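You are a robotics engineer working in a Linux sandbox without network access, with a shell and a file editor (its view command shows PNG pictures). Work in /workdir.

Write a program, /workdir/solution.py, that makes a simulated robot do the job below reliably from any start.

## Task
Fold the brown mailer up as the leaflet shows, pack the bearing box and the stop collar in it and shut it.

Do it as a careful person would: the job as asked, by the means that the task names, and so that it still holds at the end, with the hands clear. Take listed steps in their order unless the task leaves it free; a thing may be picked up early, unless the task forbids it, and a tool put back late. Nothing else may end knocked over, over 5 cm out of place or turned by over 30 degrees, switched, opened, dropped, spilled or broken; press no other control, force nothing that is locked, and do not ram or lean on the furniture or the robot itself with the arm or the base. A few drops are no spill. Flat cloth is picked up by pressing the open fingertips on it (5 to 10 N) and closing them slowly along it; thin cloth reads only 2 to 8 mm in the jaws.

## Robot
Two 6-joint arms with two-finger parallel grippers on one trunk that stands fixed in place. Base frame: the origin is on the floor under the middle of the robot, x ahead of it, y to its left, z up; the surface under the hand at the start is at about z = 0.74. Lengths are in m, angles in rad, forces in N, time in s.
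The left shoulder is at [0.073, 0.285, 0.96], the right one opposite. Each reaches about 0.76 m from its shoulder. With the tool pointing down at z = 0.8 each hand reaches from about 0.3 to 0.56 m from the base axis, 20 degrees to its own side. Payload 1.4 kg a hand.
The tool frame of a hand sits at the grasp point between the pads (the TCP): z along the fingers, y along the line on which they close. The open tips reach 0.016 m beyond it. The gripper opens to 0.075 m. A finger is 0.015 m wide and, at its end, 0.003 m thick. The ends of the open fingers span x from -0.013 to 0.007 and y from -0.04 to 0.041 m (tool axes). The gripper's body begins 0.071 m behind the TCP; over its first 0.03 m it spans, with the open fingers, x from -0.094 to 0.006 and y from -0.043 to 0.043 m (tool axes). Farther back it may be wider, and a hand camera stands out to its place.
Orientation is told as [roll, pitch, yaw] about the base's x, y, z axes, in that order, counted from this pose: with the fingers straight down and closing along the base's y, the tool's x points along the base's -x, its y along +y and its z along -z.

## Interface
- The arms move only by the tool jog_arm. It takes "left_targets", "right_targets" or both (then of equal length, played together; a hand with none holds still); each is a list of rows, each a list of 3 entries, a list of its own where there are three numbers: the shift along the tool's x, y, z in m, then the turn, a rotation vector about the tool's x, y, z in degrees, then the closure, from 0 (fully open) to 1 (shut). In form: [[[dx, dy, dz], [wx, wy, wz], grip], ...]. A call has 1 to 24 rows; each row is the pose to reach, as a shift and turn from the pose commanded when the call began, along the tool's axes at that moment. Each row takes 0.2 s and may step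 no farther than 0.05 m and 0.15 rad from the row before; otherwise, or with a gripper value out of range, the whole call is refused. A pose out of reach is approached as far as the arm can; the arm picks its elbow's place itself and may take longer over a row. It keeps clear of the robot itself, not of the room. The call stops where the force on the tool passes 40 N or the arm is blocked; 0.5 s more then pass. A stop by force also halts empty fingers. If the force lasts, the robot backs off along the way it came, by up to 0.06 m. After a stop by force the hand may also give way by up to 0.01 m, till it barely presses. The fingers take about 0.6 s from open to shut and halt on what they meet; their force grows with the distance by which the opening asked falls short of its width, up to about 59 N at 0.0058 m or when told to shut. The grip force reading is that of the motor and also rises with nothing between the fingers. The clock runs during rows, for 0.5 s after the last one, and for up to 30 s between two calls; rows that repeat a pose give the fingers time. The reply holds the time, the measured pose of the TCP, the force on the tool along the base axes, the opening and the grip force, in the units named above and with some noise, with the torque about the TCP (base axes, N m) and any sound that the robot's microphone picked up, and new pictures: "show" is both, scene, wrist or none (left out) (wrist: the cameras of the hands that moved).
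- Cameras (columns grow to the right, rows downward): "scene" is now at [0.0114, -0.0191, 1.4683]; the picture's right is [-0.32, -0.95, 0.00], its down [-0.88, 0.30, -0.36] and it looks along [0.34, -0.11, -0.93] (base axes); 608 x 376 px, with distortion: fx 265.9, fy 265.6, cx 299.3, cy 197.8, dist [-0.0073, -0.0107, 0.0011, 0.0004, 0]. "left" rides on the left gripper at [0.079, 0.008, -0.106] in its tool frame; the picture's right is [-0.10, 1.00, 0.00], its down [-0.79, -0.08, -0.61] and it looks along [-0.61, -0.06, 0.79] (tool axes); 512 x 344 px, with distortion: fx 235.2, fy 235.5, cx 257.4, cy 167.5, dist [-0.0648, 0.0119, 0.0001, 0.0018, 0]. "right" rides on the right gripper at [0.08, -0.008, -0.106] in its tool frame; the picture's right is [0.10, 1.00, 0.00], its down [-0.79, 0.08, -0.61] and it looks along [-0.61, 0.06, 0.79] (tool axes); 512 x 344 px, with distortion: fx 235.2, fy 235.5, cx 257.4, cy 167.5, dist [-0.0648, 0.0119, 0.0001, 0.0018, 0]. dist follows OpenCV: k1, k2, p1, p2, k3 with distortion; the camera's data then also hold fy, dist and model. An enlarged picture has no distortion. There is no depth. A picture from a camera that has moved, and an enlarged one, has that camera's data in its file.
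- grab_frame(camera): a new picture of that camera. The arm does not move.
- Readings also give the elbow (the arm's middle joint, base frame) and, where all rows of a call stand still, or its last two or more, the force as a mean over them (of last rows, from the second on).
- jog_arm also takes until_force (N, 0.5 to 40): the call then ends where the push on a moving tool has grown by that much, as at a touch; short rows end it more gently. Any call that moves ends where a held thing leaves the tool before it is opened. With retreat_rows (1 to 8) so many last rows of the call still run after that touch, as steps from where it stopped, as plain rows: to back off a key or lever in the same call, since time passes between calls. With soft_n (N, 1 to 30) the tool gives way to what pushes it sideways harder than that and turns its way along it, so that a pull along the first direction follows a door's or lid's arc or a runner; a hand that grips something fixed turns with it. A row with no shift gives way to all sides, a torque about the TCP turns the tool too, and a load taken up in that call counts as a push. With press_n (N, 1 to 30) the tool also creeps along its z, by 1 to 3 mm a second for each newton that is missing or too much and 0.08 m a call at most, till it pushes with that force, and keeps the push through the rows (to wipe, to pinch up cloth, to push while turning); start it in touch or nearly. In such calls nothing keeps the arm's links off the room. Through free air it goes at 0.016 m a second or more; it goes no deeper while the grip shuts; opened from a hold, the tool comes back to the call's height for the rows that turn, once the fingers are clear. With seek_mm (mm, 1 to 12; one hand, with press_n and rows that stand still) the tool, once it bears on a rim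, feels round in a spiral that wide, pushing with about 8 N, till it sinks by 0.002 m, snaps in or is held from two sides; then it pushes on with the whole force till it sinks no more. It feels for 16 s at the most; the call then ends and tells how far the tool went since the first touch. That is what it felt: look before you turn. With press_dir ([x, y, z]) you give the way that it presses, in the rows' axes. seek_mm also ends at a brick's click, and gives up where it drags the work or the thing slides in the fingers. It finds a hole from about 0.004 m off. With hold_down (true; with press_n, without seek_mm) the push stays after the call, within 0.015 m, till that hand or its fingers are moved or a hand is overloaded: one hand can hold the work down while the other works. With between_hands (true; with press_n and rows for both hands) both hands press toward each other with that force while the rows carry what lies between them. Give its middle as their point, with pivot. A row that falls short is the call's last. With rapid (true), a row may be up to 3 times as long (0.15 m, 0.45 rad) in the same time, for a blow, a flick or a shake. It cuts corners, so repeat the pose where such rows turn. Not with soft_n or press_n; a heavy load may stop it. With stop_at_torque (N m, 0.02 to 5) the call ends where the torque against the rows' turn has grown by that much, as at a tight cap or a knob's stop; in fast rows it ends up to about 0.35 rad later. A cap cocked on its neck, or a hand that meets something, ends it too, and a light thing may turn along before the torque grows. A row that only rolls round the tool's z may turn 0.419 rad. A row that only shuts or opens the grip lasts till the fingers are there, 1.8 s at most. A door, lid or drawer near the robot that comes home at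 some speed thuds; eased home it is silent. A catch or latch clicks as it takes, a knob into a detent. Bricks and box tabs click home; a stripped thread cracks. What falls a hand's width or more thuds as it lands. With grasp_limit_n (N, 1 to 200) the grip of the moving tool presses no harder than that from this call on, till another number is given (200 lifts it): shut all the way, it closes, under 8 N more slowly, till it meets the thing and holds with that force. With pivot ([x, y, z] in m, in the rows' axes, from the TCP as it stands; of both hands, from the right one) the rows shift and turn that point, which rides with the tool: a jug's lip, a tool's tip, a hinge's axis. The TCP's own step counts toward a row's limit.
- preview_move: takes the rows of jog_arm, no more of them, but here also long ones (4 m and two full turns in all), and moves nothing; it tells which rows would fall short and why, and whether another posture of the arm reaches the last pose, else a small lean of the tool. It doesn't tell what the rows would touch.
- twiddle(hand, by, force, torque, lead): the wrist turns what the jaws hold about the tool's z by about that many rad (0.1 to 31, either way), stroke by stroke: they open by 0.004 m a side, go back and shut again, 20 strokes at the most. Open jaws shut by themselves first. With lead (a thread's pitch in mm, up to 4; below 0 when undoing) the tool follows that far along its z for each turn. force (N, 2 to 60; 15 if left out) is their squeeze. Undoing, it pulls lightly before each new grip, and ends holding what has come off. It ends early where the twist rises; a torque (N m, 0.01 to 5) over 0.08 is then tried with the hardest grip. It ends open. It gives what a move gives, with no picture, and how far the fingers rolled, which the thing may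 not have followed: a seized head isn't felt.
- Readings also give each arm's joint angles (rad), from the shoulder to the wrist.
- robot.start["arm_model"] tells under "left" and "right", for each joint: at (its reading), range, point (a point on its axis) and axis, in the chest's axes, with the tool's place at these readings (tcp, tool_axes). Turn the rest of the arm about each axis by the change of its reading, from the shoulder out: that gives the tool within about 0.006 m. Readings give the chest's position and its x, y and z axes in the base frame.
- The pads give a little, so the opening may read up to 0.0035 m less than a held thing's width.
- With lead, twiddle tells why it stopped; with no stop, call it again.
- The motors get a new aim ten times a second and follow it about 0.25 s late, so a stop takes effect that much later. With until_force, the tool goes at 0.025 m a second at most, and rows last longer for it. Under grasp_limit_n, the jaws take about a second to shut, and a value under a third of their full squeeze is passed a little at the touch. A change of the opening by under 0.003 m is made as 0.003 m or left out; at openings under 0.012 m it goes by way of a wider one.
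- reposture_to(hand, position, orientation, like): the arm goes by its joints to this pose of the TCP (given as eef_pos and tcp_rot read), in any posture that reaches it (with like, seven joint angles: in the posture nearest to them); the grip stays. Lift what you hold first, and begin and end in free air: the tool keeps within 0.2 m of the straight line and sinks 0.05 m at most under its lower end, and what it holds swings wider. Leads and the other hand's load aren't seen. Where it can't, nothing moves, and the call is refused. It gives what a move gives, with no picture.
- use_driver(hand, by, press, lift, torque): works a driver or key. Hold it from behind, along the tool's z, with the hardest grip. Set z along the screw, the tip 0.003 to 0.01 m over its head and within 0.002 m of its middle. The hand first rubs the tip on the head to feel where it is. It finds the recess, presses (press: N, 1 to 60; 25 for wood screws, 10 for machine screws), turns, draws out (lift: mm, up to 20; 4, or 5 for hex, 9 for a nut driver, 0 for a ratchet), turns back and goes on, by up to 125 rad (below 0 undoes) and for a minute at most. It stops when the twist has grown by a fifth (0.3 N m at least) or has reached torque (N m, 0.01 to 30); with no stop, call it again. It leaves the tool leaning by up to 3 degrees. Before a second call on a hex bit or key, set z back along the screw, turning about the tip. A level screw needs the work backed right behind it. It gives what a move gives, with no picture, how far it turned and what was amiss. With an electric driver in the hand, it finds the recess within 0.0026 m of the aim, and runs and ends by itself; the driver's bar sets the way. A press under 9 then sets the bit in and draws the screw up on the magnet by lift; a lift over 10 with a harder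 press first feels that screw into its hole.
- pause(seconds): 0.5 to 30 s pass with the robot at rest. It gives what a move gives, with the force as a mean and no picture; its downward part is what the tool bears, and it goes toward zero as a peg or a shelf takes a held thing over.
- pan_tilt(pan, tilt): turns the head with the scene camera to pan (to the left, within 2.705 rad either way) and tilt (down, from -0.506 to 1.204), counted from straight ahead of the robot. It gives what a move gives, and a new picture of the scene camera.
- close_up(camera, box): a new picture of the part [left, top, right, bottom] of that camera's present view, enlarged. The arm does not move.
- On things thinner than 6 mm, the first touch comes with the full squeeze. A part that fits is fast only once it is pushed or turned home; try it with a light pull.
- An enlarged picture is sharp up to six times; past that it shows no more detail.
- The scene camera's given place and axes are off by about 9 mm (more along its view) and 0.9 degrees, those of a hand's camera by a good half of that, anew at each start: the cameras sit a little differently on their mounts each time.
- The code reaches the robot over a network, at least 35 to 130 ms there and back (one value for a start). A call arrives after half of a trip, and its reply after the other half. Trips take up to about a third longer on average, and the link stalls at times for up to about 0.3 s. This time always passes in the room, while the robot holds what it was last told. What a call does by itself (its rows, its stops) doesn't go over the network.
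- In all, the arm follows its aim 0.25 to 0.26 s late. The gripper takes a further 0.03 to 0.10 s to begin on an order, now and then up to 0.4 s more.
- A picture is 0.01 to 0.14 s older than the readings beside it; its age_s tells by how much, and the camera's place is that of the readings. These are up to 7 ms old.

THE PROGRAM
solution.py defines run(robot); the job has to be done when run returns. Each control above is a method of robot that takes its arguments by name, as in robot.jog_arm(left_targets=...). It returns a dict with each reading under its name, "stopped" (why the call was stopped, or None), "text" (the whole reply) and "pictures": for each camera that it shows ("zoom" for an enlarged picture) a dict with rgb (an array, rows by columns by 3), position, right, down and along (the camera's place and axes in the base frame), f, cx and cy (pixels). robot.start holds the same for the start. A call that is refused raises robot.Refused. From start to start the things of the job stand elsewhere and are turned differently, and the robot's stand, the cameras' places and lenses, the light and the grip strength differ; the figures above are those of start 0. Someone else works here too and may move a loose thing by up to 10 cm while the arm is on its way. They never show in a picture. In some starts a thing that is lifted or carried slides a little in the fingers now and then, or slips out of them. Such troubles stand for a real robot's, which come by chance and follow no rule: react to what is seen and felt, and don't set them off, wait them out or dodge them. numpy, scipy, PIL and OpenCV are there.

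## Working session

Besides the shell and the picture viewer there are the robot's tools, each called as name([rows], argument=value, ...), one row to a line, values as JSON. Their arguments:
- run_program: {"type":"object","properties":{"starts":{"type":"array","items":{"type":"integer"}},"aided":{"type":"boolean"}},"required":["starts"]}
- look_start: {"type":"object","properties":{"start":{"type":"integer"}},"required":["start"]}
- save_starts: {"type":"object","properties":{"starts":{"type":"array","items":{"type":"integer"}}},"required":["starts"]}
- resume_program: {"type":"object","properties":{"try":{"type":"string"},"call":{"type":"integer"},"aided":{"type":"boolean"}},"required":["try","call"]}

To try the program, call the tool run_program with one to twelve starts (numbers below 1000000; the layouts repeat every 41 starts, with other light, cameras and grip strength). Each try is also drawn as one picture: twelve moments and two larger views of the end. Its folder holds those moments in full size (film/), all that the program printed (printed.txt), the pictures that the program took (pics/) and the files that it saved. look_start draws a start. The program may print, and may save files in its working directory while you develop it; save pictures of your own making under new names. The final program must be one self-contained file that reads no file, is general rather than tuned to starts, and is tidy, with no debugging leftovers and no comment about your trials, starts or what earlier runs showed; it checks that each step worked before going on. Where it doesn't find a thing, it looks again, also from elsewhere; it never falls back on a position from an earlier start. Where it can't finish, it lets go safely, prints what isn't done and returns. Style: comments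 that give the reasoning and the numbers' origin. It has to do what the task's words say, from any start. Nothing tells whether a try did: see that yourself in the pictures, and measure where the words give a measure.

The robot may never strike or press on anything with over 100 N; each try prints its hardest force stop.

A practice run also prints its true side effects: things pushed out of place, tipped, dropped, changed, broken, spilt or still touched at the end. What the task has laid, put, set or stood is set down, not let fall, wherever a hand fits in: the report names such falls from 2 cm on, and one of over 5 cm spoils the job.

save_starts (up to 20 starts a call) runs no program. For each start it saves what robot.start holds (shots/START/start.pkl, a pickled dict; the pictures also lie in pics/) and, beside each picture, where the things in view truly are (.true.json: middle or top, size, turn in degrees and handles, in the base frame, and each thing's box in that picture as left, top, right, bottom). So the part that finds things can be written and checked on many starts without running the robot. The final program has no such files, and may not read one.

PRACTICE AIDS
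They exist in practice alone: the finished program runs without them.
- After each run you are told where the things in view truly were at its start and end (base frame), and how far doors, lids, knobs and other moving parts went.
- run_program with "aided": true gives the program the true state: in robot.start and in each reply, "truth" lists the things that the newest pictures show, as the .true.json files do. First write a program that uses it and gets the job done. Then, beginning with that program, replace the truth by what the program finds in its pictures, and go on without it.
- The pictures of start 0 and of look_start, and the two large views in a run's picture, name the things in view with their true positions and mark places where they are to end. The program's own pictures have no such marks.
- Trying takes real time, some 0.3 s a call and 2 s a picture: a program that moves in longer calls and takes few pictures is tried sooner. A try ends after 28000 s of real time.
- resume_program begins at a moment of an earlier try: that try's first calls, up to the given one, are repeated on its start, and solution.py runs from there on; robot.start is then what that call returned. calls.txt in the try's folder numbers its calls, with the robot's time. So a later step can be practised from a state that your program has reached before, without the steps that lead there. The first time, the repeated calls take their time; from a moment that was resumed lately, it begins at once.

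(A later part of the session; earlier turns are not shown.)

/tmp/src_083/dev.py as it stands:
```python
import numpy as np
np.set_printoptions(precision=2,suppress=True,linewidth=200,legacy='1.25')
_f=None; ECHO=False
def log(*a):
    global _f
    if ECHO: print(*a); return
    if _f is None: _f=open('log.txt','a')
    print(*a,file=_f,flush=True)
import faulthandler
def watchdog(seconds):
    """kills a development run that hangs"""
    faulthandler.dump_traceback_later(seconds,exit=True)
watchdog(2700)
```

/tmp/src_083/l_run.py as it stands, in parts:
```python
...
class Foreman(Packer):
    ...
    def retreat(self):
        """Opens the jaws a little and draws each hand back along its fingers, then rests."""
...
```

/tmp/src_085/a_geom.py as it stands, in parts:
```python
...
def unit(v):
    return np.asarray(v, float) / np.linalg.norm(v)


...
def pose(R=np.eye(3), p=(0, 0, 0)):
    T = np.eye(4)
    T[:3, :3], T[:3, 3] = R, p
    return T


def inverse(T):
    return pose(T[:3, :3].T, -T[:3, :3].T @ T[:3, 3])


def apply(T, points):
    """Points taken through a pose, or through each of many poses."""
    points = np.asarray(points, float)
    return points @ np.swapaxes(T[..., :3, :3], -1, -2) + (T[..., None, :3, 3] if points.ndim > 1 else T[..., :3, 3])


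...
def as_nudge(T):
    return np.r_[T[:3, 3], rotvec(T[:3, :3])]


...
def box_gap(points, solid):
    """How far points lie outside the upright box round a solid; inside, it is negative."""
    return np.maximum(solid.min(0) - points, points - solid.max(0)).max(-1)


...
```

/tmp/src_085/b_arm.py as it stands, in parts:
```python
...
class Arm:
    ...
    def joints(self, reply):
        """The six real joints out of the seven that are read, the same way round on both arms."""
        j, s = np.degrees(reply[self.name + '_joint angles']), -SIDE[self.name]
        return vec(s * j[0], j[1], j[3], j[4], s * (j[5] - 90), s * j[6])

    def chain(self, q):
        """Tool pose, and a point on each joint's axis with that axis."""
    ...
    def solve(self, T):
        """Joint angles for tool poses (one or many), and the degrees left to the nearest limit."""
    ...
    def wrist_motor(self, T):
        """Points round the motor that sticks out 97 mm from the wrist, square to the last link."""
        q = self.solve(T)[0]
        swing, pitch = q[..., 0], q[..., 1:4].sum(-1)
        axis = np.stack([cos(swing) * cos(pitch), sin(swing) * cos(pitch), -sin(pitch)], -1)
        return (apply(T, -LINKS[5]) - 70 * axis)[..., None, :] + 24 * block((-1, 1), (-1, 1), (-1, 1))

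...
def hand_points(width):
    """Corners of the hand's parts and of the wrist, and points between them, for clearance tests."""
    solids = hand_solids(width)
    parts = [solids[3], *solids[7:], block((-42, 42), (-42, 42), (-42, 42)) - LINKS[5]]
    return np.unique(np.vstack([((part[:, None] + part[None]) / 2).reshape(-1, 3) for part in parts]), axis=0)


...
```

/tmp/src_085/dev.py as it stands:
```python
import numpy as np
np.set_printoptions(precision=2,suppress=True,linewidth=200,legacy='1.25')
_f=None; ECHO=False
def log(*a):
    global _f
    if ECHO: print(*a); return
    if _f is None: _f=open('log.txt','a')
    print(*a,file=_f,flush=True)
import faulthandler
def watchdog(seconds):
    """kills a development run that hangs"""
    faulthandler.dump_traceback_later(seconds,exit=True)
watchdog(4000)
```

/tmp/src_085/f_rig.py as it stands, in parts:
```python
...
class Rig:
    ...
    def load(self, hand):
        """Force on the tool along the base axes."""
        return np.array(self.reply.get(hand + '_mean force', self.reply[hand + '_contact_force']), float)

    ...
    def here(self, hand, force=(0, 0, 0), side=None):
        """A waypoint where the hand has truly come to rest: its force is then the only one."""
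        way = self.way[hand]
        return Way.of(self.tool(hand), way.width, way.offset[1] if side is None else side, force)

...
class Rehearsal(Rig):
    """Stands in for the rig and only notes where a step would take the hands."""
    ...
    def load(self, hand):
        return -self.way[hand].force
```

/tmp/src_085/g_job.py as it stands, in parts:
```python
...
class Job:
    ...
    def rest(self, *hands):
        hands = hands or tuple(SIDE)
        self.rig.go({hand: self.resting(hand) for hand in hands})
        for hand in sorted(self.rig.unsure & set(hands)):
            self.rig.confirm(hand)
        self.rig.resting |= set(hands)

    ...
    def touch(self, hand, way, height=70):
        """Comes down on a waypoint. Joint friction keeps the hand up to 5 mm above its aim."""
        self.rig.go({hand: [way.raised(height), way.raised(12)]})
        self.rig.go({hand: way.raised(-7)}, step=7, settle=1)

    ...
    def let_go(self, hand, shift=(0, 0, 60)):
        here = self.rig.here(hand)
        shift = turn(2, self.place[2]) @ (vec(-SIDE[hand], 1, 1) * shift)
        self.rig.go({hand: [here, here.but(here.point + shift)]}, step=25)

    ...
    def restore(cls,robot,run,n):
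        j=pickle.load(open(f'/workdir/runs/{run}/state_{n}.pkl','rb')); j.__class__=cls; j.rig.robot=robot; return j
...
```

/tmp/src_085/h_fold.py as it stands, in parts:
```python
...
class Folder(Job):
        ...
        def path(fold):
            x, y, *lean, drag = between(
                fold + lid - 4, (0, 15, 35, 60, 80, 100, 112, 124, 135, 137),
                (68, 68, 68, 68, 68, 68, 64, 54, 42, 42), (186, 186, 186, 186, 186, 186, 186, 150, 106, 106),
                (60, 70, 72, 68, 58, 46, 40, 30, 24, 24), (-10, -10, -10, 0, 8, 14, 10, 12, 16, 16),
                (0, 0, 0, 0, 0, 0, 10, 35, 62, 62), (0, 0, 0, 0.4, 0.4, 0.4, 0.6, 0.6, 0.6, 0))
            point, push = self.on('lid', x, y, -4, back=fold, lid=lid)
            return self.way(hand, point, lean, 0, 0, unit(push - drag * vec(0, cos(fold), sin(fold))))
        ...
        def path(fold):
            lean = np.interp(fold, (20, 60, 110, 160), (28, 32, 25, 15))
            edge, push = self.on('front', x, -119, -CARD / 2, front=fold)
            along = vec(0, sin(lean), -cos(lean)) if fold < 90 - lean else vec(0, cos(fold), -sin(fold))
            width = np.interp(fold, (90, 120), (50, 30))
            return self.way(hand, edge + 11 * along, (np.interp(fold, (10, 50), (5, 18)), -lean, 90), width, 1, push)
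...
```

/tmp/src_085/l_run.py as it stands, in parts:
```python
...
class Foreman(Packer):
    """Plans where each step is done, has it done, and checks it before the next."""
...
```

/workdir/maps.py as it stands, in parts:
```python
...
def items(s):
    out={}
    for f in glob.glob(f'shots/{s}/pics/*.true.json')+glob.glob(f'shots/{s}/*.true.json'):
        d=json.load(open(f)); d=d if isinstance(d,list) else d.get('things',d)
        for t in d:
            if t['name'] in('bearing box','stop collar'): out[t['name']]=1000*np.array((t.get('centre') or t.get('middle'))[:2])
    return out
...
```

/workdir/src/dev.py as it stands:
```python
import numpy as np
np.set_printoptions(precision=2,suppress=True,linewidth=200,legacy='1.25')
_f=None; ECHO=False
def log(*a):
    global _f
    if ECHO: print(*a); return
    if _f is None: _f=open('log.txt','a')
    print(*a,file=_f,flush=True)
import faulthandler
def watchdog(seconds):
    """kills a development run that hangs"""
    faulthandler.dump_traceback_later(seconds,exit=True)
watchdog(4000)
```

```bash
cd /workdir; cat src/e_bench.py src/e_calib.py; W=230 ./lg 085_start8 "^make room 24" 60
```

```text
from e_calib import *  #DEV


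# ---------------------------------------------------------------- the bench and the goods

def opened(mask, size):
    return cv2.morphologyEx(mask.astype(np.uint8), cv2.MORPH_OPEN, np.ones((size, size), np.uint8))


def largest_hull(mask, whole=False):
    """The convex hull of the largest patch of a mask, or of the whole of it, as a mask."""
    hull = np.zeros(mask.shape, np.uint8)
    patches, _ = cv2.findContours(mask, cv2.RETR_EXTERNAL, cv2.CHAIN_APPROX_SIMPLE)
    if patches:
        cv2.fillConvexPoly(hull, cv2.convexHull(np.vstack(patches) if whole else max(patches, key=cv2.contourArea)), 1)
    return hull


class Bench:
    """Where the bench top ends and where the leaflet stands on it.

    The top is the large dark patch round the blank. Floor and wall are over twice as bright,
    and the leaflet, which stands within the top's outline, is four times as bright."""

    def __init__(self, picture, place):
        self.grid = Grid((0, -900), (1100, 900), 4)
        rgb, seen = picture.from_above(self.grid, 0)
        blank = self.grid.distance(self.grid.fill(footprint(place, {})))
        light = rgb.sum(-1) / np.median(rgb.sum(-1)[seen & (blank > 20) & (blank < 80)])
        slope = np.hypot(*np.gradient(np.log(cv2.GaussianBlur(light, (0, 0), 1) + 0.05)))
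        even = seen & (light < 1.7) & (slope < 0.045)       # floor in shadow is dark too, but beyond a step
        top = largest_hull(opened(even | (blank < 20), 13))         # legs and rails are under 52 mm thick
        top = largest_hull(top & (even | (blank < 0)), True)
        self.inside = -self.grid.distance(top)
        leaflet = largest_hull(opened(seen & (light > 2.8) & (blank > 8) & (self.inside > 8), 3))
        self.behind_leaflet = leaflet > 0
        self.find_foot(self.grid.points[self.behind_leaflet.ravel()])

    def find_foot(self, cells):
        """The leaflet's foot is the long side of its patch that lies nearest to the robot."""
        self.foot = None
        if len(cells) > 100:
            corners = cv2.approxPolyDP(cv2.convexHull(cells.astype(np.float32)), 14, True)[:, 0].astype(float)
            sides = [(a, b) for a, b in zip(corners, np.roll(corners, -1, 0)) if np.linalg.norm(a - b) > 250]
            self.foot = min(sides, key=lambda side: np.linalg.norm(side[0] + side[1]), default=None)

    def margin(self, points):
        """How far points lie inside the bench top's outline."""
        return self.grid.lookup(self.inside, points)

    def leaflet_gap(self, points):
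        """How far points stay from the leaflet, a board that leans back by 30 degrees from its foot."""
        if self.foot is None:
            return np.full(points.shape[:-1], 99.0)
        a, b = self.foot
        along = unit(b - a)
        front = vec(along[1], -along[0]) * np.sign(along[0] * a[1] - along[1] * a[0])
        offset = points[..., :2] - (a + b) / 2
        return np.maximum(offset @ front * cos(30) + (points[..., 2] - TABLE) * sin(30),
                          abs(offset @ along) - np.linalg.norm(b - a) / 2)


class Item:
    """One of the two goods: its shape, its tint in a picture and where it was last seen."""

    def __init__(self, name, rim, height, tint, squeeze, berth):
        self.name, self.tint, self.squeeze, self.berth = name, tint, squeeze, berth
        self.corners = np.array([(x, y, z) for x, y in rim for z in (0, height)], float)
        self.height, self.width = height, 2 * self.corners[:, 0].max()
        self.round = len(rim) > 4
        self.place = self.inside = None

    def rolls(self):
        """Rolls of the hand at which the jaws are square to the item's sides."""
        return np.arange(0, 360, 15) if self.round else np.arange(0, 360, 90) + self.place[2] + 90

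    def tinted(self, rgb):
        """Half the item's own warmth keeps clear of both card and bench."""
        return warmth(rgb) / self.tint > 0.55

    def spot(self, picture, bench, around=None, reach=130):
        """Rough place of the patch that has the item's tint and about its size, or None."""
        grid = Grid((100, -700), (800, 700), 3) if around is None else Grid(around[:2] - reach, around[:2] + reach, 2)
        rgb, seen = picture.from_above(grid, 0.7 * self.height)
        likely = ~bench.grid.lookup(bench.behind_leaflet, grid.points) & (bench.margin(grid.points) > -70)
        mask = opened(self.tinted(rgb) & seen & likely.reshape(grid.shape), 2)
        _, _, boxes, middles = cv2.connectedComponentsWithStats(cv2.dilate(mask, np.ones((3, 3), np.uint8)))
        fitting = [(box[4], k) for k, box in enumerate(boxes) if k and
                   box[4] * grid.step ** 2 > 300 and max(box[2:4]) * grid.step < 2 * self.width]
        return grid.point(middles[max(fitting)[1]][::-1]) if fitting else None

    def fit(self, picture, spot, floor=0):
        """Exact place of the item near spot, or None if the patch there has not its outline.

        The patch's extent in 36 directions is compared with that of the item's shape; directions
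        in which the robot or the picture's edge cuts it off are left out."""
        def shape(place):
            return picture.project(apply(on_table(place), self.corners + floor * UP))

        near = np.zeros(picture.size, np.uint8)
        region = picture.project(block((-60, 60), (-60, 60), (0, self.height)) + (*spot[:2], TABLE))
        cv2.fillConvexPoly(near, cv2.convexHull(region.astype(np.int32)), 1)
        rgb = cv2.GaussianBlur(picture.rgb, (0, 0), 1)
        own = self.tinted(rgb) & (near > 0) & (picture.hidden == 0)
        if own.sum() < 40:
            return None
        if not self.round:      # its shadow is bluish too, but faintly; half of its top is a white label
            blue = rgb[..., 2] - rgb[..., 0]
            own &= blue > 0.25 * np.percentile(blue[own], 90)
            white = (rgb.min(-1) > 0.7 * np.percentile(rgb[own][:, 2], 75)) & (warmth(rgb) < 0.07)
            own |= white & (near > 0) & (picture.hidden == 0)
        own = cv2.morphologyEx(opened(own, 2), cv2.MORPH_CLOSE, np.ones((5, 5), np.uint8))
        pixels = np.argwhere(largest_hull(own))[:, ::-1].astype(float)
        if len(pixels) < 40:
            return None
        ways = np.array([(cos(a), sin(a)) for a in range(0, 360, 10)])
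        extent, ends = (pixels @ ways.T).max(0), pixels[(pixels @ ways.T).argmax(0)]
        free = np.all([picture.lookup(picture.hidden, ends + 3 * way, 1) == 0 for way in ways[::4]], 0)
        if free.sum() < 14:
            return None
        scale = np.ptp(shape((*spot[:2], 0)) @ ways.T, axis=0).min() / self.width      # pixels to the mm

        def misfit(place):
            return ((shape(place) @ ways.T).max(0) - extent)[free] / scale

        best = min((least_squares(misfit, (*spot[:2], yaw), loss='soft_l1', max_nfev=25)
                    for yaw in ((0,) if self.round else (0, 30, 60))), key=lambda result: result.cost)
        miss = np.percentile(abs(best.fun), 80)
        log('  item', self.name, best.x.round(1), 'miss', round(miss, 1), free.sum())  #DEV
        return best.x if miss < 2 + 1.5 / scale else None


def goods():
    """Sizes as measured in pictures. The carton is gripped gently, the heavy brass ring firmly."""
    return [Item('bearing box', [(27, 27), (-27, 27), (-27, -27), (27, -27)], 18, -0.33, 14, (25, 0, 20)),
            Item('stop collar', arc(0, 0, 22, 0, 345, 24), 17, 0.45, 25, (42, 90, 0))]
from d_vision import *  #DEV


# ---------------------------------------------------------------- calibration

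SCENE_SPREAD = vec(7, 7, 8, 0.7, 0.7, 0.7)      # the scene camera's stated 9 mm and 0.9 degrees
SIGHT_FLOOR = vec(0.5, 0.5, 0.5, 0.1, 0.1, 0.1)  # play in the joints, which no model removes


class Calibration:
    """Finds the errors of both arms and all cameras from views of the flat blank.

    The blank is a target of known shape, so each view gives the camera's pose over it. The
    fingers in the same view give the camera's pose on the hand. All views together, with the
    errors' usual spread, fix one frame in which arms and cameras agree to a millimetre or two."""

    def __init__(self, arms):
        self.arms = arms
        self.begin(None)

    def begin(self, place):
        """Starts afresh, with the blank's rough place."""
        self.scene, self.place, self.sights, self.mounts = np.zeros(6), place, [], {}
        self.solution = np.zeros(42)
        for arm in self.arms.values():
            arm.errors = ARM_USUAL.copy()

    def camera(self, picture, scene=None, errors=None):
        """True pose of the camera that took the picture."""
        if picture.arm is None:
            return picture.told @ nudge(self.scene if scene is None else scene)
        errors = picture.arm.errors if errors is None else errors[picture.arm.name]
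        return picture.arm.true_pose(picture.joints, errors) @ picture.mount @ nudge(errors[12:])

    def guesses(self, picture):
        """Camera poses over the blank that are worth refining, the likeliest first.

        Before calibration a hand camera may look up to 15 degrees past where it is believed to,
        so all such turns are tried: brown should lie just inside the outline and not outside."""
        camera = inverse(on_table(self.place)) @ picture.pose
        points, outward = (np.vstack([EDGES[name][k] for name in PANELS])[::2] for k in (0, 1))
        grid = Grid((-260, -150), (260, 320), 1)
        outer = grid.lookup(grid.fill([panel[3] for panel in PANELS.values()]), points + 6 * outward) == 0
        pairs = apply(inverse(camera), np.vstack([(points + k * outward)[outer] for k in (-9, 9)]))
        brown = cv2.GaussianBlur((warmth(picture.rgb) > BROWN).astype(np.float32), (0, 0), 3)
        brown[picture.hidden > 0] = np.nan
        turns = block(*(np.arange(-most, most + 1, step) for most, step in ((15, 1.5), (15, 1.5), (8, 4))))
        scores = []
        for R in rot(turns):
            inside, outside = picture.lookup(brown, picture.pixels(pairs @ R), np.nan).reshape(2, -1)
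            scores.append(np.nansum(inside - outside - 0.3))
        chosen = []
        for by in turns[np.argsort(scores)[::-1]]:
            if all(np.linalg.norm(by - other) > 5 for other in chosen) and len(chosen) < 4:
                chosen.append(by)
        return [camera @ pose(rot(by)) for by in chosen]

    def add(self, picture):
        """Takes in a view of the blank; tells whether it was of use."""
        flat, best = panel_poses({}), None
        for camera in self.guesses(picture):
            for reaches in ((20, 14, 9), (9, 5, 3), (3, 2, 2)):
                fit = EdgeFit([picture], lambda x: [{n: inverse(camera @ nudge(x)) @ T for n, T in flat.items()}],
                              np.zeros(6), (15, 15, 15, 3, 3, 3), reaches)
                camera = camera @ nudge(fit.x)
            if best is None or fit.count() > best[0].count():
                best = fit, camera
            if fit.share() > 0.8:
                break
        fit, camera = best
        log('sight', picture.arm and picture.arm.name, fit.count(), round(fit.share(), 2))  #DEV
        if fit.count() < 50 or fit.share() < 0.65:
            return False
        self.sights.append((picture, camera, fit.whitener(SIGHT_FLOOR)))
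        if picture.arm is not None:
            fit = EdgeFit([picture], lambda x: [{'hand': inverse(picture.mount @ nudge(x))}],
                          picture.arm.errors[12:], ARM_SPREAD[12:], (14, 8, 4, 2), finger_silhouette)
            log('  fingers', fit.count(), fit.x.round(1))  #DEV
            if fit.count() >= 18:
                self.mounts[picture] = fit.x, fit.whitener((1, 1, 1, 0.1, 0.1, 0.1))
        self.adjust()
        return True

    def misfits(self, scene, errors, place):
        """How far each view is from what these errors foretell, in its own standard deviations."""
        return np.array([white @ as_nudge(inverse(on_table(place) @ camera) @ self.camera(picture, scene, errors))
                         for picture, camera, white in self.sights])

    def adjust(self):
        """Solves for the likeliest errors, given all views and the errors' usual spread."""
        def split(z):
            errors = {}
            for hand, part in (('left', z[6:24]), ('right', z[24:42])):
                errors[hand] = ARM_USUAL + part * ARM_SPREAD
                errors[hand][6:9] += LEVERS @ (part * ARM_SPREAD)[:6]
            return z[:6] * SCENE_SPREAD, errors, self.place + z[42:] * (100, 100, 20)

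        def misfit(z):
            scene, errors, place = split(z)
            mounts = [white @ (errors[picture.arm.name][12:] - x) for picture, (x, white) in self.mounts.items()]
            return np.concatenate([*self.misfits(scene, errors, place), *mounts, z])

        result = least_squares(misfit, np.r_[self.solution, 0, 0, 0], loss='soft_l1', f_scale=2, max_nfev=8)
        self.solution = result.x[:42]
        self.scene, errors, self.place = split(result.x)
        self.cost = result.cost  #DEV
        for hand, arm in self.arms.items():
            arm.errors = errors[hand]

    def review(self):
        """A view that is at odds with the others is fitted anew from where they put it, or dropped.

        Good views misfit by 2 to 5 standard deviations, wrongly fitted ones by 15 or more."""
        def odds():
            return np.linalg.norm(self.misfits(None, None, self.place), axis=1)
        for _ in range(3):
            if len(self.sights) < 4 or odds().max() < 8:
                break
            log('review', odds().round(1))
            picture = self.sights.pop(odds().argmax())[0]
            self.adjust()
            picture.pose = self.camera(picture)
            if self.add(picture) and odds()[-1] > 8:
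                self.sights.pop()
                self.adjust()

    def views(self, hand):
        return sum(picture.arm is self.arms[hand] for picture, _, _ in self.sights)
make room 24 [370 -120 -100] 30
82 173s in l [-149.1 -72.4 -1.3] e[-3 -9 -0] F[-5.6 -1.5 2.9] w0.0 r [157.3 -77.9 0.9] e[11 -15 2] F[6.1 -1.2 4.3] w0.0 | M[376, -130, 742] -101.0
 lag [-11 3] [-5 2]
 lag [1 -1] [-4 1]
 lag [6 -3] [-2 -2]
 lag [6 -4] [-4 -2]
 lag [5 -4] [1 -3]
88 182s slid l [-150.1 -73.8 -0.6] e[-4 -11 0] F[-4.6 -1.5 1.8] w0.0 r [154.4 -78.6 1.2] e[8 -16 2] F[3.5 3.5 5.1] w0.0 | M[366, -124, 742] -100.0
locate () [370.2 -122.3 -100.7] moved [0.2 -2.3 -0.7] 223 0.89 iou 0.972 | RLW=13 M[368, -124, 742] -101.0
room ('lift_back', 'right') 30
SAVED 91 before lift_back 188s
93 touch cop -32 F [-1 -0.3 -4.7] tips [69.5 188.2 8.1] [144.5 188.1 4.8] w75.0 g 0.1 | RLW=13 M[368, -124, 742] -101.0
94 down cop 8 F [-8.9 2.1 -22.8] tips [70 189.5 7] [144.8 189.3 4.7] w74.8 g 0.0 | RLW=13 M[368, -124, 742] -101.0
95 down cop 11 F [-9.3 1 -23.3] tips [70.6 189.8 7] [145.4 189.6 4.9] w74.8 g 0.2 | RLW=13 M[368, -124, 742] -101.0
96 closed cop 19 F [-8.5 1 -24.3] tips [72.6 189.2 6.5] [141.4 189 4.4] w68.8 g 6.1 | RLW=13 M[368, -126, 742] -101.0
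97 tilted cop 29 F [-5.1 -11.2 -18.5] tips [78.8 189.8 9.5] [127.1 189.3 36.7] w55.4 g 7.6 | RLW=49 M[368, -126, 742] -101.0
STOP 103 stopped in row 12 (left hand): the arm was blocked (hand on something outside); the commanded pose is now the measured one
MISSED lift_back stopped in row 12 (left hand): the arm was blocked (hand on something outside); the commanded pose is now the measured one
locate ('back',) [371.4 -127.2 -100.6 -0.1] moved [1.2 -4.9 0] 225 0.9 iou 0.969 | RLW=20 M[369, -129, 742] -101.0
NOT DONE ('lift_back', 'right') {'back': 0} | RLW=20 M[369, -129, 742] -101.0
make room 26 [370 -120 -100] 30
room ('lift_back', 'right') 26
SAVED 110 before lift_back 230s
112 touch cop -48 F [-1.5 0.2 -3.7] tips [74.6 188.8 9] [149.5 188.8 5.6] w75.0 g 0.0 | RLW=20 M[369, -129, 742] -101.0
113 down cop 5 F [-9.2 1.9 -23.7] tips [75.3 189.4 7.1] [150.1 189.2 4.7] w74.8 g 0.1 | RLW=20 M[369, -129, 742] -101.0
114 down cop 14 F [-8.5 0.9 -24.8] tips [75.3 187.9 5.7] [150.1 187.8 3.6] w74.8 g 0.1 | RLW=20 M[369, -129, 742] -101.0
115 closed cop 14 F [-9 0.9 -24.1] tips [77.5 188.9 6.3] [147.2 188.7 4.2] w69.8 g 6.7 | RLW=20 M[370, -130, 742] -101.0
116 tilted cop 27 F [-6.6 -10.1 -15.4] tips [83.8 190.2 10.2] [125.7 189.7 33.5] w47.9 g 5.5 | RLW=52 M[369, -130, 742] -100.0
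STOP 122 stopped in row 12 (left hand): the arm was blocked (hand on something outside); the commanded pose is now the measured one
MISSED lift_back stopped in row 12 (left hand): the arm was blocked (hand on something outside); the commanded pose is now the measured one
locate ('back',) [372.6 -130.6 -100.4 -0] moved [1.2 -3.3 0.3] 222 0.88 iou 0.967 | RLW=23 M[370, -133, 742] -100.0
NOT DONE ('lift_back', 'right') {'back': 0} | RLW=23 M[370, -133, 742] -100.0
make room 17 [370 -120 -100] 30
131 280s in l [-149.2 -71.2 -1.3] e[-3 -8 -0] F[-5.6 -1.1 0.7] w0.0 r [156.2 -74.9 0.5] e[10 -12 2] F[5.5 -1.1 0.9] w0.0 | M[372, -135, 742] -100.0
 lag [-6 3] [-4 3]
 lag [0 -2] [-4 -1]
 lag [-1 -2] [-4 -1]
 lag [-0 -4] [-5 -3]
 lag [-1 -3] [-4 -3]
137 290s slid l [-150.8 -71.7 -1] e[-5 -9 -0] F[-3.9 0.9 2.3] w0.0 r [152.1 -77.9 0.9] e[6 -15 2] F[2.1 2.3 4.7] w0.0 | M[366, -122, 742] -100.0
locate () [370.2 -121.2 -100.4] moved [0.2 -1.2 -0.4] 223 0.89 iou 0.97 | RLW=23 M[368, -123, 742] -100.0
room ('lift_back', 'right') 30
SAVED 140 before lift_back 295s
142 touch cop -40 F [0.5 0.1 -2.9] tips [78.9 187.6 8] [153.8 187.9 4.2] w75.0 g 0.0 | RLW=23 M[368, -123, 742] -100.0
143 down cop 9 F [-9.3 1.6 -22.5] tips [80.7 190.7 6.5] [155.5 190.6 4.3] w74.8 g 0.0 | RLW=23 M[368, -123, 742] -100.0
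144 down cop 11 F [-8.4 1.4 -24.6] tips [80.7 189.7 6.5] [155.5 189.8 4.4] w74.8 g 0.1 | RLW=23 M[368, -123, 742] -100.0
145 closed cop 17 F [-9.7 0.6 -23.8] tips [82.1 190.9 6.4] [155.1 190.7 4.5] w73.0 g 6.3 | RLW=23 M[368, -124, 742] -100.0
146 tilted cop 25 F [-5.5 -9.7 -18.1] tips [86.4 191.2 9.9] [127.5 191.2 31.7] w46.5 g 11.7 | RLW=54 M[368, -125, 742] -100.0
STOP 152 stopped in row 12 (left hand): the arm was blocked (hand on something outside); the commanded pose is now the measured one
MISSED lift_back stopped in row 12 (left hand): the arm was blocked (hand on something outside); the commanded pose is now the measured one
locate ('back',) [371.4 -126.6 -100.3 -0] moved [1.2 -5.4 0.2] 227 0.9 iou 0.969 | RLW=25 M[369, -129, 742] -100.0
NOT DONE ('lift_back', 'right') {'back': 0} | RLW=25 M[369, -129, 742] -100.0
Traceback (most recent call last):
 File "solution.py", line 6, in run
 j.prepare(); j.work(); log('FINISHED')
 ~~~~~~^^
 File "/workdir/src/l_run.py", line 161, in work
 self.fold(self.scripts[k:])
 ~~~~~~~~~^^^^^^^^^^^^^^^^^^
 File "/workdir/src/l_run.py", line 122, in fold
```

```bash
cd /workdir; sed -n 66,78p runs/085_start8/calls.txt | cut -c1-260; ls runs/085_start8 runs/085_start8/film | head -40
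```

```text
66 133.4 s jog_arm
67 139.3 s jog_arm
68 141.0 s jog_arm
69 143.0 s jog_arm
70 145.1 s jog_arm
71 149.1 s jog_arm
72 150.5 s jog_arm
73 154.0 s jog_arm
74 156.1 s jog_arm
75 158.5 s jog_arm
76 162.0 s jog_arm
77 162.8 s reposture_to
78 164.9 s jog_arm
runs/085_start8:
calls.txt
film
film.png
log.txt
pics
printed.txt
solution.py
state_110.pkl
state_140.pkl
state_61.pkl
state_91.pkl

runs/085_start8/film:
00_0s.png
01_16s.png
02_45s.png
03_73s.png
04_90s.png
05_109s.png
06_139s.png
07_170s.png
08_203s.png
09_239s.png
10_302s.png
11_340s.png
```

View /workdir/runs/085_start8/film.png

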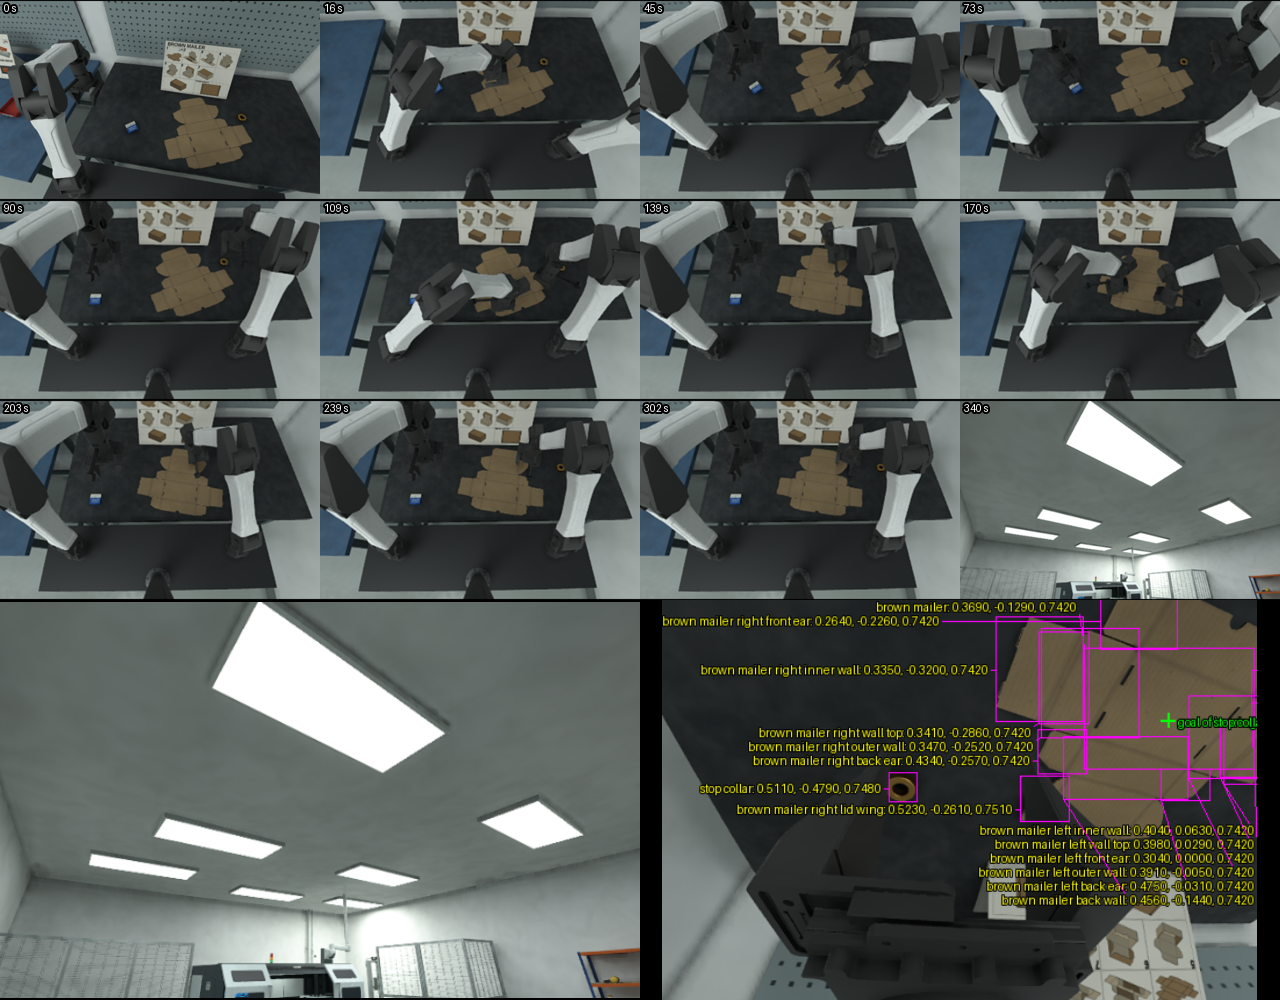

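```bash
cd /workdir; cat > /tmp/defl.py <<'E'
import sys,glob,re; sys.path.insert(0,'/workdir/src')
from l_run import *
import dev; dev.ECHO=False; dev.watchdog(500)
rows=[]
for run in sorted(glob.glob('runs/085_start*')):
    txt=open(run+'/log.txt').read()
    for n,name in re.findall(r'SAVED (\d+) before (\w+)',txt):
        if name=='pack': continue
        j=Foreman.restore(None,run[5:],int(n))
        step=j.scripts[j.k].step
        d=copy(j); d.rig=Rehearsal(j.rig); d.angles=dict(j.angles); d.rest=d.locate=lambda *_:None
        getattr(d,step[0])(*step[1:])
        for hand,ways in d.rig.noted.items():
            best=None
            for w in ways:
                if np.linalg.norm(w.force)>10:
                    arm=j.rig.arms[hand]; A=arm.aim(w.pose,w.point,w.force); B=arm.aim(w.pose)
                    dp=np.linalg.norm(A[:3,3]-B[:3,3]); dr=np.linalg.norm(as_nudge(inverse(B)@A)[3:])
                    dq=arm.solve(A)[0]-arm.solve(B)[0]
                    gap=box_gap(apply(A,hand_points(OPENING)),BODY).min(); gm=box_gap(arm.wrist_motor(A),BODY).min()
                    if best is None or dp>best[0]: best=(dp,dr,dq,np.linalg.norm(w.force),gap,gm,arm.solve(A)[1])
            if best: rows.append((best[0],run[9:],n,step,hand,best,j.place))
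rows.sort(key=lambda r:-r[0])
for r in rows[:26]: print(r[1],r[2],r[3],r[4],'dp %.0f dr %.0f'%r[5][:2],r[5][2].round(0),'F%.0f gap %.0f %.0f m %.0f'%r[5][3:],r[6].round())
print()
rows.sort(key=lambda r:r[5][4])
for r in rows[:14]: print(r[1],r[2],r[3],r[4],'dp %.0f dr %.0f'%r[5][:2],r[5][2].round(0),'F%.0f gap %.0f %.0f m %.0f'%r[5][3:],r[6].round())
E
timeout 550 python /tmp/defl.py
```

```text
start3 135 ('fold_back', 'right') right dp 191 dr 42 [ 5. 11. 10. 20. -2.  2.] F36 gap 64 239 m 26 [ 408.   17. -107.]
start7 123 ('fold_back', 'right') right dp 177 dr 40 [ 5. 11. 10. 18. -0.  2.] F36 gap 89 260 m 22 [ 412.  -30. -106.]
start12 121 ('fold_back', 'right') right dp 175 dr 40 [ 4. 11. 10. 18.  1.  1.] F36 gap 100 271 m 21 [ 424.  -65. -106.]
start10 124 ('fold_back', 'right') right dp 173 dr 41 [ 4. 12.  9. 18.  5.  1.] F36 gap 151 319 m 7 [ 457.  -46. -100.]
start9 117 ('fold_back', 'right') right dp 171 dr 40 [ 3. 12. 10. 18.  3.  2.] F36 gap 149 314 m 9 [453. -91. -99.]
start13 123 ('fold_back', 'right') right dp 164 dr 39 [ 4. 12.  9. 17.  3.  1.] F36 gap 155 321 m 5 [449. -63. -99.]
start2 112 ('fold_back', 'left') left dp 163 dr 37 [-4. 12.  9. 16. -4. -0.] F36 gap 154 317 m 6 [441.  40. -81.]
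start0 121 ('fold_back', 'right') right dp 161 dr 37 [ 4. 12.  9. 16.  3.  0.] F36 gap 139 302 m 10 [ 429.  -45. -101.]
start9 52 ('lift_back', 'right') right dp 154 dr 26 [-1.  9.  5. 11.  4. -2.] F26 gap 121 301 m 42 [341.  14. -95.]
start3 172 ('fold_front', 'right') right dp 154 dr 24 [-5. 10.  6.  5.  9. -2.] F36 gap 105 200 m 42 [ 401.   16. -108.]
start11 120 ('fold_back', 'right') right dp 151 dr 35 [ 4. 12.  9. 14.  5. -0.] F36 gap 163 328 m 5 [ 442.  -75. -100.]
start8 61 ('lift_back', 'right') left dp 149 dr 26 [-1.  8.  4. 13.  5. -3.] F24 gap 31 123 m 59 [ 376. -122. -102.]
start8 110 ('lift_back', 'right') left dp 149 dr 26 [-1.  8.  4. 12.  5. -3.] F24 gap 27 116 m 59 [ 371. -127. -101.]
start8 91 ('lift_back', 'right') left dp 148 dr 26 [-1.  8.  4. 12.  5. -3.] F24 gap 26 115 m 60 [ 370. -122. -101.]
start8 140 ('lift_back', 'right') left dp 147 dr 26 [-1.  8.  4. 12.  5. -3.] F24 gap 26 115 m 60 [ 370. -121. -100.]
start13 63 ('lift_back', 'right') right dp 147 dr 24 [-0.  9.  5.  9.  6. -2.] F26 gap 156 339 m 36 [351. -32. -89.]
start3 63 ('lift_back', 'right') right dp 147 dr 27 [-1.  8.  5. 12.  3. -3.] F26 gap 86 265 m 58 [ 358.   18. -116.]
start12 53 ('lift_back', 'right') right dp 144 dr 25 [-1.  9.  5. 11.  4. -2.] F26 gap 87 264 m 50 [301.  38. -95.]
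start0 324 ('press_home', 'left') left dp 144 dr 22 [ 0. 11.  7. -0. 12. -1.] F34 gap 156 276 m 22 [466. -44. -92.]
start11 322 ('press_home', 'left') left dp 142 dr 21 [ 0. 12.  7. -0. 11. -1.] F34 gap 152 272 m 20 [464. -64. -90.]
start7 53 ('lift_back', 'right') right dp 141 dr 25 [-1.  9.  5. 10.  3. -2.] F26 gap 83 260 m 50 [301.  47. -99.]
start13 325 ('press_home', 'left') left dp 140 dr 24 [ 0. 11.  7.  3. 12. -1.] F34 gap 139 264 m 36 [462.   0. -93.]
start7 320 ('press_home', 'left') left dp 139 dr 21 [ 0. 11.  7.  0. 11. -1.] F34 gap 151 273 m 23 [460. -50. -92.]
start9 90 ('lift_front', 'right') left dp 139 dr 19 [-2. 10.  6.  3. -2. -0.] F28 gap 166 294 m 20 [454. -91. -99.]
start10 327 ('press_home', 'left') left dp 139 dr 24 [ 0. 11.  7.  2. 14. -1.] F34 gap 135 256 m 38 [457.   2. -92.]
start10 59 ('lift_back', 'right') right dp 138 dr 24 [-0.  8.  5.  9.  8. -3.] F26 gap 134 323 m 51 [ 359. -119.  -99.]

start7 53 ('lift_back', 'right') left dp 84 dr 16 [-1.  5.  2.  9.  1. -1.] F24 gap -4 92 m 25 [301.  47. -99.]
start12 53 ('lift_back', 'right') left dp 74 dr 14 [-0.  5.  2.  7. -1. -0.] F24 gap 8 97 m 28 [301.  38. -95.]
start0 52 ('lift_back', 'right') left dp 97 dr 17 [-0.  6.  3.  9.  3. -1.] F24 gap 8 88 m 40 [319. -29. -92.]
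start2 50 ('lift_back', 'left') right dp 78 dr 14 [1. 5. 2. 7. 1. 0.] F24 gap 15 110 m 32 [309. -28. -82.]
start11 52 ('lift_back', 'right') left dp 120 dr 21 [-1.  7.  4. 10.  2. -1.] F24 gap 17 111 m 57 [ 330. -103. -104.]
start2 347 ('side_wall', 'left') left dp 109 dr 17 [ 1.  9.  5.  3. -0.  0.] F33 gap 22 191 m 59 [372. -60. -98.]
start0 507 ('shut', 'right') left dp 88 dr 17 [ -1.   6.   4.   4. -11.   3.] F26 gap 23 206 m 45 [358. -15. -90.]
start3 227 ('ear_in', 'left', 'back') right dp 76 dr 15 [1. 5. 3. 5. 6. 1.] F31 gap 23 152 m 25 [353. -46. -99.]
start0 463 ('shut', 'right') left dp 88 dr 17 [ -1.   6.   4.   4. -11.   3.] F26 gap 23 207 m 45 [358. -15. -90.]
start10 471 ('shut', 'right') left dp 96 dr 19 [ -1.   6.   4.   6. -10.   2.] F26 gap 26 208 m 45 [371. -15. -90.]
start8 91 ('lift_back', 'right') left dp 148 dr 26 [-1.  8.  4. 12.  5. -3.] F24 gap 26 115 m 60 [ 370. -122. -101.]
start8 140 ('lift_back', 'right') left dp 147 dr 26 [-1.  8.  4. 12.  5. -3.] F24 gap 26 115 m 60 [ 370. -121. -100.]
start8 110 ('lift_back', 'right') left dp 149 dr 26 [-1.  8.  4. 12.  5. -3.] F24 gap 27 116 m 59 [ 371. -127. -101.]
start13 63 ('lift_back', 'right') left dp 110 dr 20 [-0.  6.  3. 10.  3. -2.] F24 gap 27 109 m 44 [351. -32. -89.]
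```

```bash
cd /workdir; grep -h -E " crease [0-9]+ " runs/085_start*/log.txt | awk '{print $4}' | sort -n | uniq -c | tr '\n' ';'; cat > solution.py <<'E'
import sys; sys.path.insert(0,'/workdir/src')
from l_run import *
import dev; dev.watchdog(900)
def run(robot):
    j=Foreman.restore(robot,'085_start8',61); rig=j.rig
    for hand,spot,lean,width in (('left',(20,-14),(30,-16,90),0),('left',(20,-14),(30,0,90),0),('left',(20,-14),(5,0,90),0),('right',(20,-14),(30,-16,90),0),('right',(20,-14),(45,0,90),72)):
        way=j.way(hand,(*spot,CARD),lean,width)
        log('==',hand,lean)
        try:
            j.touch(hand,way)
            for force in (16,20,22,24,26,28,30,32,34):
                try:
                    w=rig.here(hand,force*unit(0.6*way.pose[:3,2]-UP)); arm=rig.arms[hand]; A=rig.aim(hand,w); qa=arm.solve(A)[0]
                    rig.go({hand:w},step=14,settle=1)
                finally:
                    q=rig.joints(hand); M=arm.chain(q)[0]
                    log(force,'dq',(qa-q).round(1),'dp',(A[:3,3]-M[:3,3]).round(),round(np.linalg.norm(A[:3,3]-M[:3,3])),'dr',round(np.linalg.norm(as_nudge(inverse(M)@A)[3:])),'F',rig.load(hand).round(1))
            j.let_go(hand); j.rest()
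        except Missed as e:
            log('missed',e); j.retreat()
E
```

```text
     18 7;      1 12;      5 13;      8 14;      5 15;      2 16;      2 17;      5 18;     10 19;      7 20;      5 21;      4 22;      7 23;      6 24;      5 25;      5 26;      4 27;      5 28;      4 29;      2 30;
```

resume_program(try="085_start8", call=61, aided=true)

```text
start 8: the program ran to its end; ended at 229 s after 64 calls; force stops 0; side effects: none; picture: runs/086_start8/film.png
truly, at the start (base frame, m): brown mailer middle [0.38, -0.196, 0.741], turned -69.0 degrees; bearing box middle [0.391, 0.217, 0.749], turned 128.0 degrees; brown mailer inside top [0.384, -0.194, 0.743], turned -69.0 degrees; stop collar middle [0.55, -0.389, 0.748], turned 141.0 degrees; brown mailer right front ear middle [0.34, -0.334, 0.741], turned to -0.0 degrees (shut 90.0, open 0.0); brown mailer right inner wall middle [0.449, -0.377, 0.741], turned to 0.0 degrees (shut 90.0, open 0.0); brown mailer right wall top middle [0.437, -0.345, 0.741], turned to 0.0 degrees (shut 90.0, open 0.0); brown mailer right outer wall middle [0.424, -0.313, 0.741], turned to -0.0 degrees (shut 90.0, open 0.0); brown mailer front wall middle [0.298, -0.227, 0.741], turned to 0.0 degrees (shut 90.0, open 0.0)
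truly, at the end (base frame, m): brown mailer middle [0.384, -0.123, 0.742], turned -102.0 degrees; bearing box middle [0.326, 0.317, 0.749], turned 90.0 degrees; brown mailer inside top [0.388, -0.124, 0.743], turned -102.0 degrees; stop collar middle [0.511, -0.479, 0.748], turned 141.0 degrees; brown mailer right inner wall middle [0.345, -0.313, 0.742], turned to -0.0 degrees (shut 90.0, open 0.0); brown mailer right wall top middle [0.352, -0.279, 0.742], turned to -0.0 degrees (shut 90.0, open 0.0); brown mailer left inner wall middle [0.424, 0.067, 0.742], turned to -0.0 degrees (shut 90.0, open 0.0); brown mailer right outer wall middle [0.359, -0.245, 0.742], turned to 0.0 degrees (shut 90.0, open 0.0); brown mailer left wall top middle [0.417, 0.034, 0.742], turned to 0.0 degrees (shut 90.0, open 0.0); brown mailer left front ear middle [0.323, 0.007, 0.742], turned to 0.1 degrees (shut 90.0, open 0.0); brown mailer right back ear middle [0.446, -0.253, 0.742], turned to 0.0 degrees (shut 90.0, open 0.0); brown mailer left outer wall middle [0.41, 0.0, 0.742], turned to 0.0 degrees (shut 90.0, open 0.0); brown mailer right front ear middle [0.276, -0.218, 0.742], turned to 0.0 degrees (shut 90.0, open 0.0); brown mailer right lid wing middle [0.534, -0.261, 0.742], turned to 0.0 degrees (shut 90.0, open 0.0); brown mailer left back ear middle [0.493, -0.028, 0.742], turned to 0.0 degrees (shut 90.0, open 0.0); brown mailer front wall middle [0.299, -0.105, 0.742], turned to -0.0 degrees (shut 90.0, open 0.0)
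truly, parts that move: brown mailer right front ear turns from 90 (shut) to 0 (open) degrees: -0 at the start, -0 to -0 on the way, 0 at the end; brown mailer right inner wall turns from 90 (shut) to 0 (open) degrees: 0 at the start, 0 to 0 on the way, -0 at the end; brown mailer right wall top turns from 90 (shut) to 0 (open) degrees: 0 at the start, 0 to 0 on the way, -0 at the end; brown mailer right outer wall turns from 90 (shut) to 0 (open) degrees: -0 at the start, -0 to -0 on the way, 0 at the end; brown mailer front wall turns from 90 (shut) to 0 (open) degrees: 0 at the start, 0 to 0 on the way, -0 at the end; brown mailer left outer wall turns from 90 (shut) to 0 (open) degrees: -0 at the start, -0 to -0 on the way, 0 at the end; brown mailer left wall top turns from 90 (shut) to 0 (open) degrees: 0 at the start, 0 to 0 on the way, 0 at the end; brown mailer left back ear turns from 90 (shut) to 0 (open) degrees: 0 at the start, 0 to 0 on the way, 0 at the end
```

```bash
cd /workdir; W=150 ./lg 086_start8 '^== left \(30, -16' 80
```

```text
== left (30, -16, 90)
16 dq [-0.5 4.6 2.7 8.9 1.4 -1.5] dp [-48 53 -65] 97 dr 17 F [1.9 -1 12.9]
20 dq [-0.7 6 3.2 10.9 2.7 -2] dp [-64 66 -79] 121 dr 21 F [2.4 2.4 18]
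22 dq [-0.9 6.8 3.8 11.2 2.1 -2.3] dp [-70 74 -86] 133 dr 23 F [1.3 1.9 19.9]
24 dq [-0.9 7.4 4 12.4 2.4 -2.2] dp [-76 81 -90] 143 dr 25 F [1.9 1.9 20.1]
STOP 68 stopped in row 2 (left hand): the arm was blocked (hand on something outside); the commanded pose is now the measured one
26 dq [-1.6 9 4.6 14.3 3.2 -3.2] dp [-96 90 -108] 170 dr 29 F [0.3 0.3 0.1]
missed stopped in row 2 (left hand): the arm was blocked (hand on something outside); the commanded pose is now the measured one
== left (30, 0, 90)
16 dq [-0.7 4.7 2.9 5.7 -0 -0.8] dp [-43 43 -56] 83 dr 14 F [2.2 0.2 14.9]
20 dq [-1 6.4 3.6 6.4 0.8 -1.1] dp [-57 53 -71] 105 dr 17 F [2.4 2.9 17.8]
22 dq [-1.2 7.1 3.9 7.1 0.5 -1.2] dp [-63 59 -77] 115 dr 19 F [4.1 2.2 18.5]
24 dq [-1.4 7.7 4 7.7 0.2 -1.5] dp [-68 64 -81] 123 dr 20 F [3.2 2.5 20.6]
26 dq [-1.4 8.3 4.7 8.1 0.3 -1.7] dp [-74 71 -87] 135 dr 22 F [4.7 2.4 22.4]
28 dq [-1.5 8.9 5 8.7 0.1 -1.8] dp [-79 78 -91] 144 dr 23 F [2.9 2.6 25.1]
30 dq [-1.7 9.3 5.3 9.4 -0.1 -1.6] dp [-85 83 -93] 151 dr 25 F [4.8 3.8 26.2]
32 dq [-1.9 10 5.7 9.5 -0.9 -1.7] dp [-89 90 -99] 160 dr 26 F [4.6 1.9 27.6]
STOP 82 stopped in row 2 (left hand): the arm was blocked (hand on something outside); the commanded pose is now the measured one
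34 dq [-2.9 12.7 6.1 10 -0.7 -2.2] dp [-108 96 -121] 188 dr 30 F [0 2.6 7.2]
missed stopped in row 2 (left hand): the arm was blocked (hand on something outside); the commanded pose is now the measured one
== left (5, 0, 90)
16 dq [-0.2 5.3 2.7 1.1 3.5 -0.3] dp [-32 28 -55] 70 dr 10 F [1.9 -1.9 14.8]
20 dq [-0.2 7 3.1 1.1 5 -0.3] dp [-42 35 -70] 89 dr 12 F [1.9 -0.6 20.5]
22 dq [-0.3 7.6 3.7 0.9 5.2 -0.4] dp [-46 39 -77] 98 dr 13 F [2.9 0.5 21.3]
24 dq [-0.5 8.5 3.7 1.3 4.8 -0.6] dp [-50 44 -82] 105 dr 14 F [1.7 -0.5 22.8]
26 dq [-0.7 8.9 4.6 1.2 4.5 -0.8] dp [-56 49 -88] 115 dr 16 F [3.5 -0.4 25]
28 dq [-0.5 9.8 4.7 1.5 4.5 -0.5] dp [-58 55 -94] 123 dr 17 F [2.3 -0.2 26.6]
30 dq [-0.5 10 5.3 1.6 4.4 -0.6] dp [-62 61 -97] 130 dr 18 F [2.8 -1.3 29.5]
STOP 95 stopped in row 2 (left hand): the arm was blocked (hand on something outside); the commanded pose is now the measured one
32 dq [-1.3 12.7 5.1 1.4 4.8 -0.9] dp [-74 63 -116] 152 dr 20 F [-0.3 0.9 3.6]
missed stopped in row 2 (left hand): the arm was blocked (hand on something outside); the commanded pose is now the measured one
== right (30, -16, 90)
16 dq [0.2 3.1 1.6 7.3 -0.6 0.8] dp [-51 -21 -31] 63 dr 12 F [0.6 -1.3 12.5]
20 dq [0.3 4 2.1 8.2 -0.7 1.1] dp [-61 -26 -37] 76 dr 15 F [-1.7 -2.2 17.7]
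22 dq [0.3 4.5 2.2 9.2 -1.1 1.1] dp [-69 -29 -40] 84 dr 16 F [-2.9 -2.9 20.9]
24 dq [0.4 4.9 2.5 9.9 -1.2 1.2] dp [-75 -31 -42] 92 dr 18 F [-2.9 -3.9 22.4]
26 dq [0.4 5.3 2.6 11 -1.1 1.4] dp [-82 -35 -45] 99 dr 19 F [-2.3 -2.6 22.4]
28 dq [0.6 5.3 2.6 11.9 -1.3 1.4] dp [-86 -36 -44] 103 dr 20 F [-2.8 -3.4 22.6]
30 dq [0.6 5.7 2.8 12.1 -1.3 1.5] dp [-91 -38 -45] 108 dr 21 F [-3.7 -3.1 25.7]
32 dq [0.7 6.4 3.1 12.4 -1.4 1.5] dp [-97 -41 -48] 115 dr 22 F [-3.5 -4.6 30.1]
34 dq [0.7 6.8 3.4 13.2 -1.5 1.6] dp [-103 -44 -49] 122 dr 24 F [-3.7 -4.2 30.5]
== right (45, 0, 90)
NEAR 114 {'table right': 9}
NEAR 115 {'table right': 10}
16 dq [0.4 3 1.6 4.6 4.9 0.1] dp [-37 -19 -30] 51 dr 10 F [1 0.4 11.5]
NEAR 116 {'table right': 12}
20 dq [0.1 3.7 1.8 5.8 6.2 -0.2] dp [-43 -27 -36] 62 dr 13 F [-0.2 0.1 15]
NEAR 117 {'table right': 11}
22 dq [0.1 4 2.4 6.5 7.2 -0.2] dp [-50 -32 -40] 71 dr 15 F [-1 -0.2 16.7]
NEAR 118 {'table right': 10}
24 dq [0.2 4.1 2.3 7.7 8.6 -0.2] dp [-52 -37 -43] 77 dr 16 F [0.2 -0.3 17.6]
NEAR 119 {'table right': 7}
26 dq [0.1 4.8 2.3 8.1 9.2 -0.4] dp [-54 -42 -47] 83 dr 18 F [0 -0.9 20.1]
NEAR 120 {'table right': 6}
28 dq [0.2 5.2 2.6 8.7 9.9 -0.7] dp [-59 -46 -51] 91 dr 19 F [-0.1 1.4 21.5]
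NEAR 121 {'table right': 5}
30 dq [0.2 5.7 2.7 9.3 10.6 -0.6] dp [-63 -52 -55] 98 dr 20 F [0.8 -0.4 22.8]
NEAR 122 {'table right': 4}
32 dq [0.4 5.8 3.1 10.2 11.8 -0.8] dp [-67 -58 -57] 105 dr 22 F [0.2 0.3 23.5]
NEAR 123 {'table right': 2}
34 dq [0.4 6.1 3.3 10.8 12.6 -0.9] dp [-70 -63 -60] 112 dr 23 F [0.3 0.8 25.5]
NEAR 124 {'table right': 0}
```

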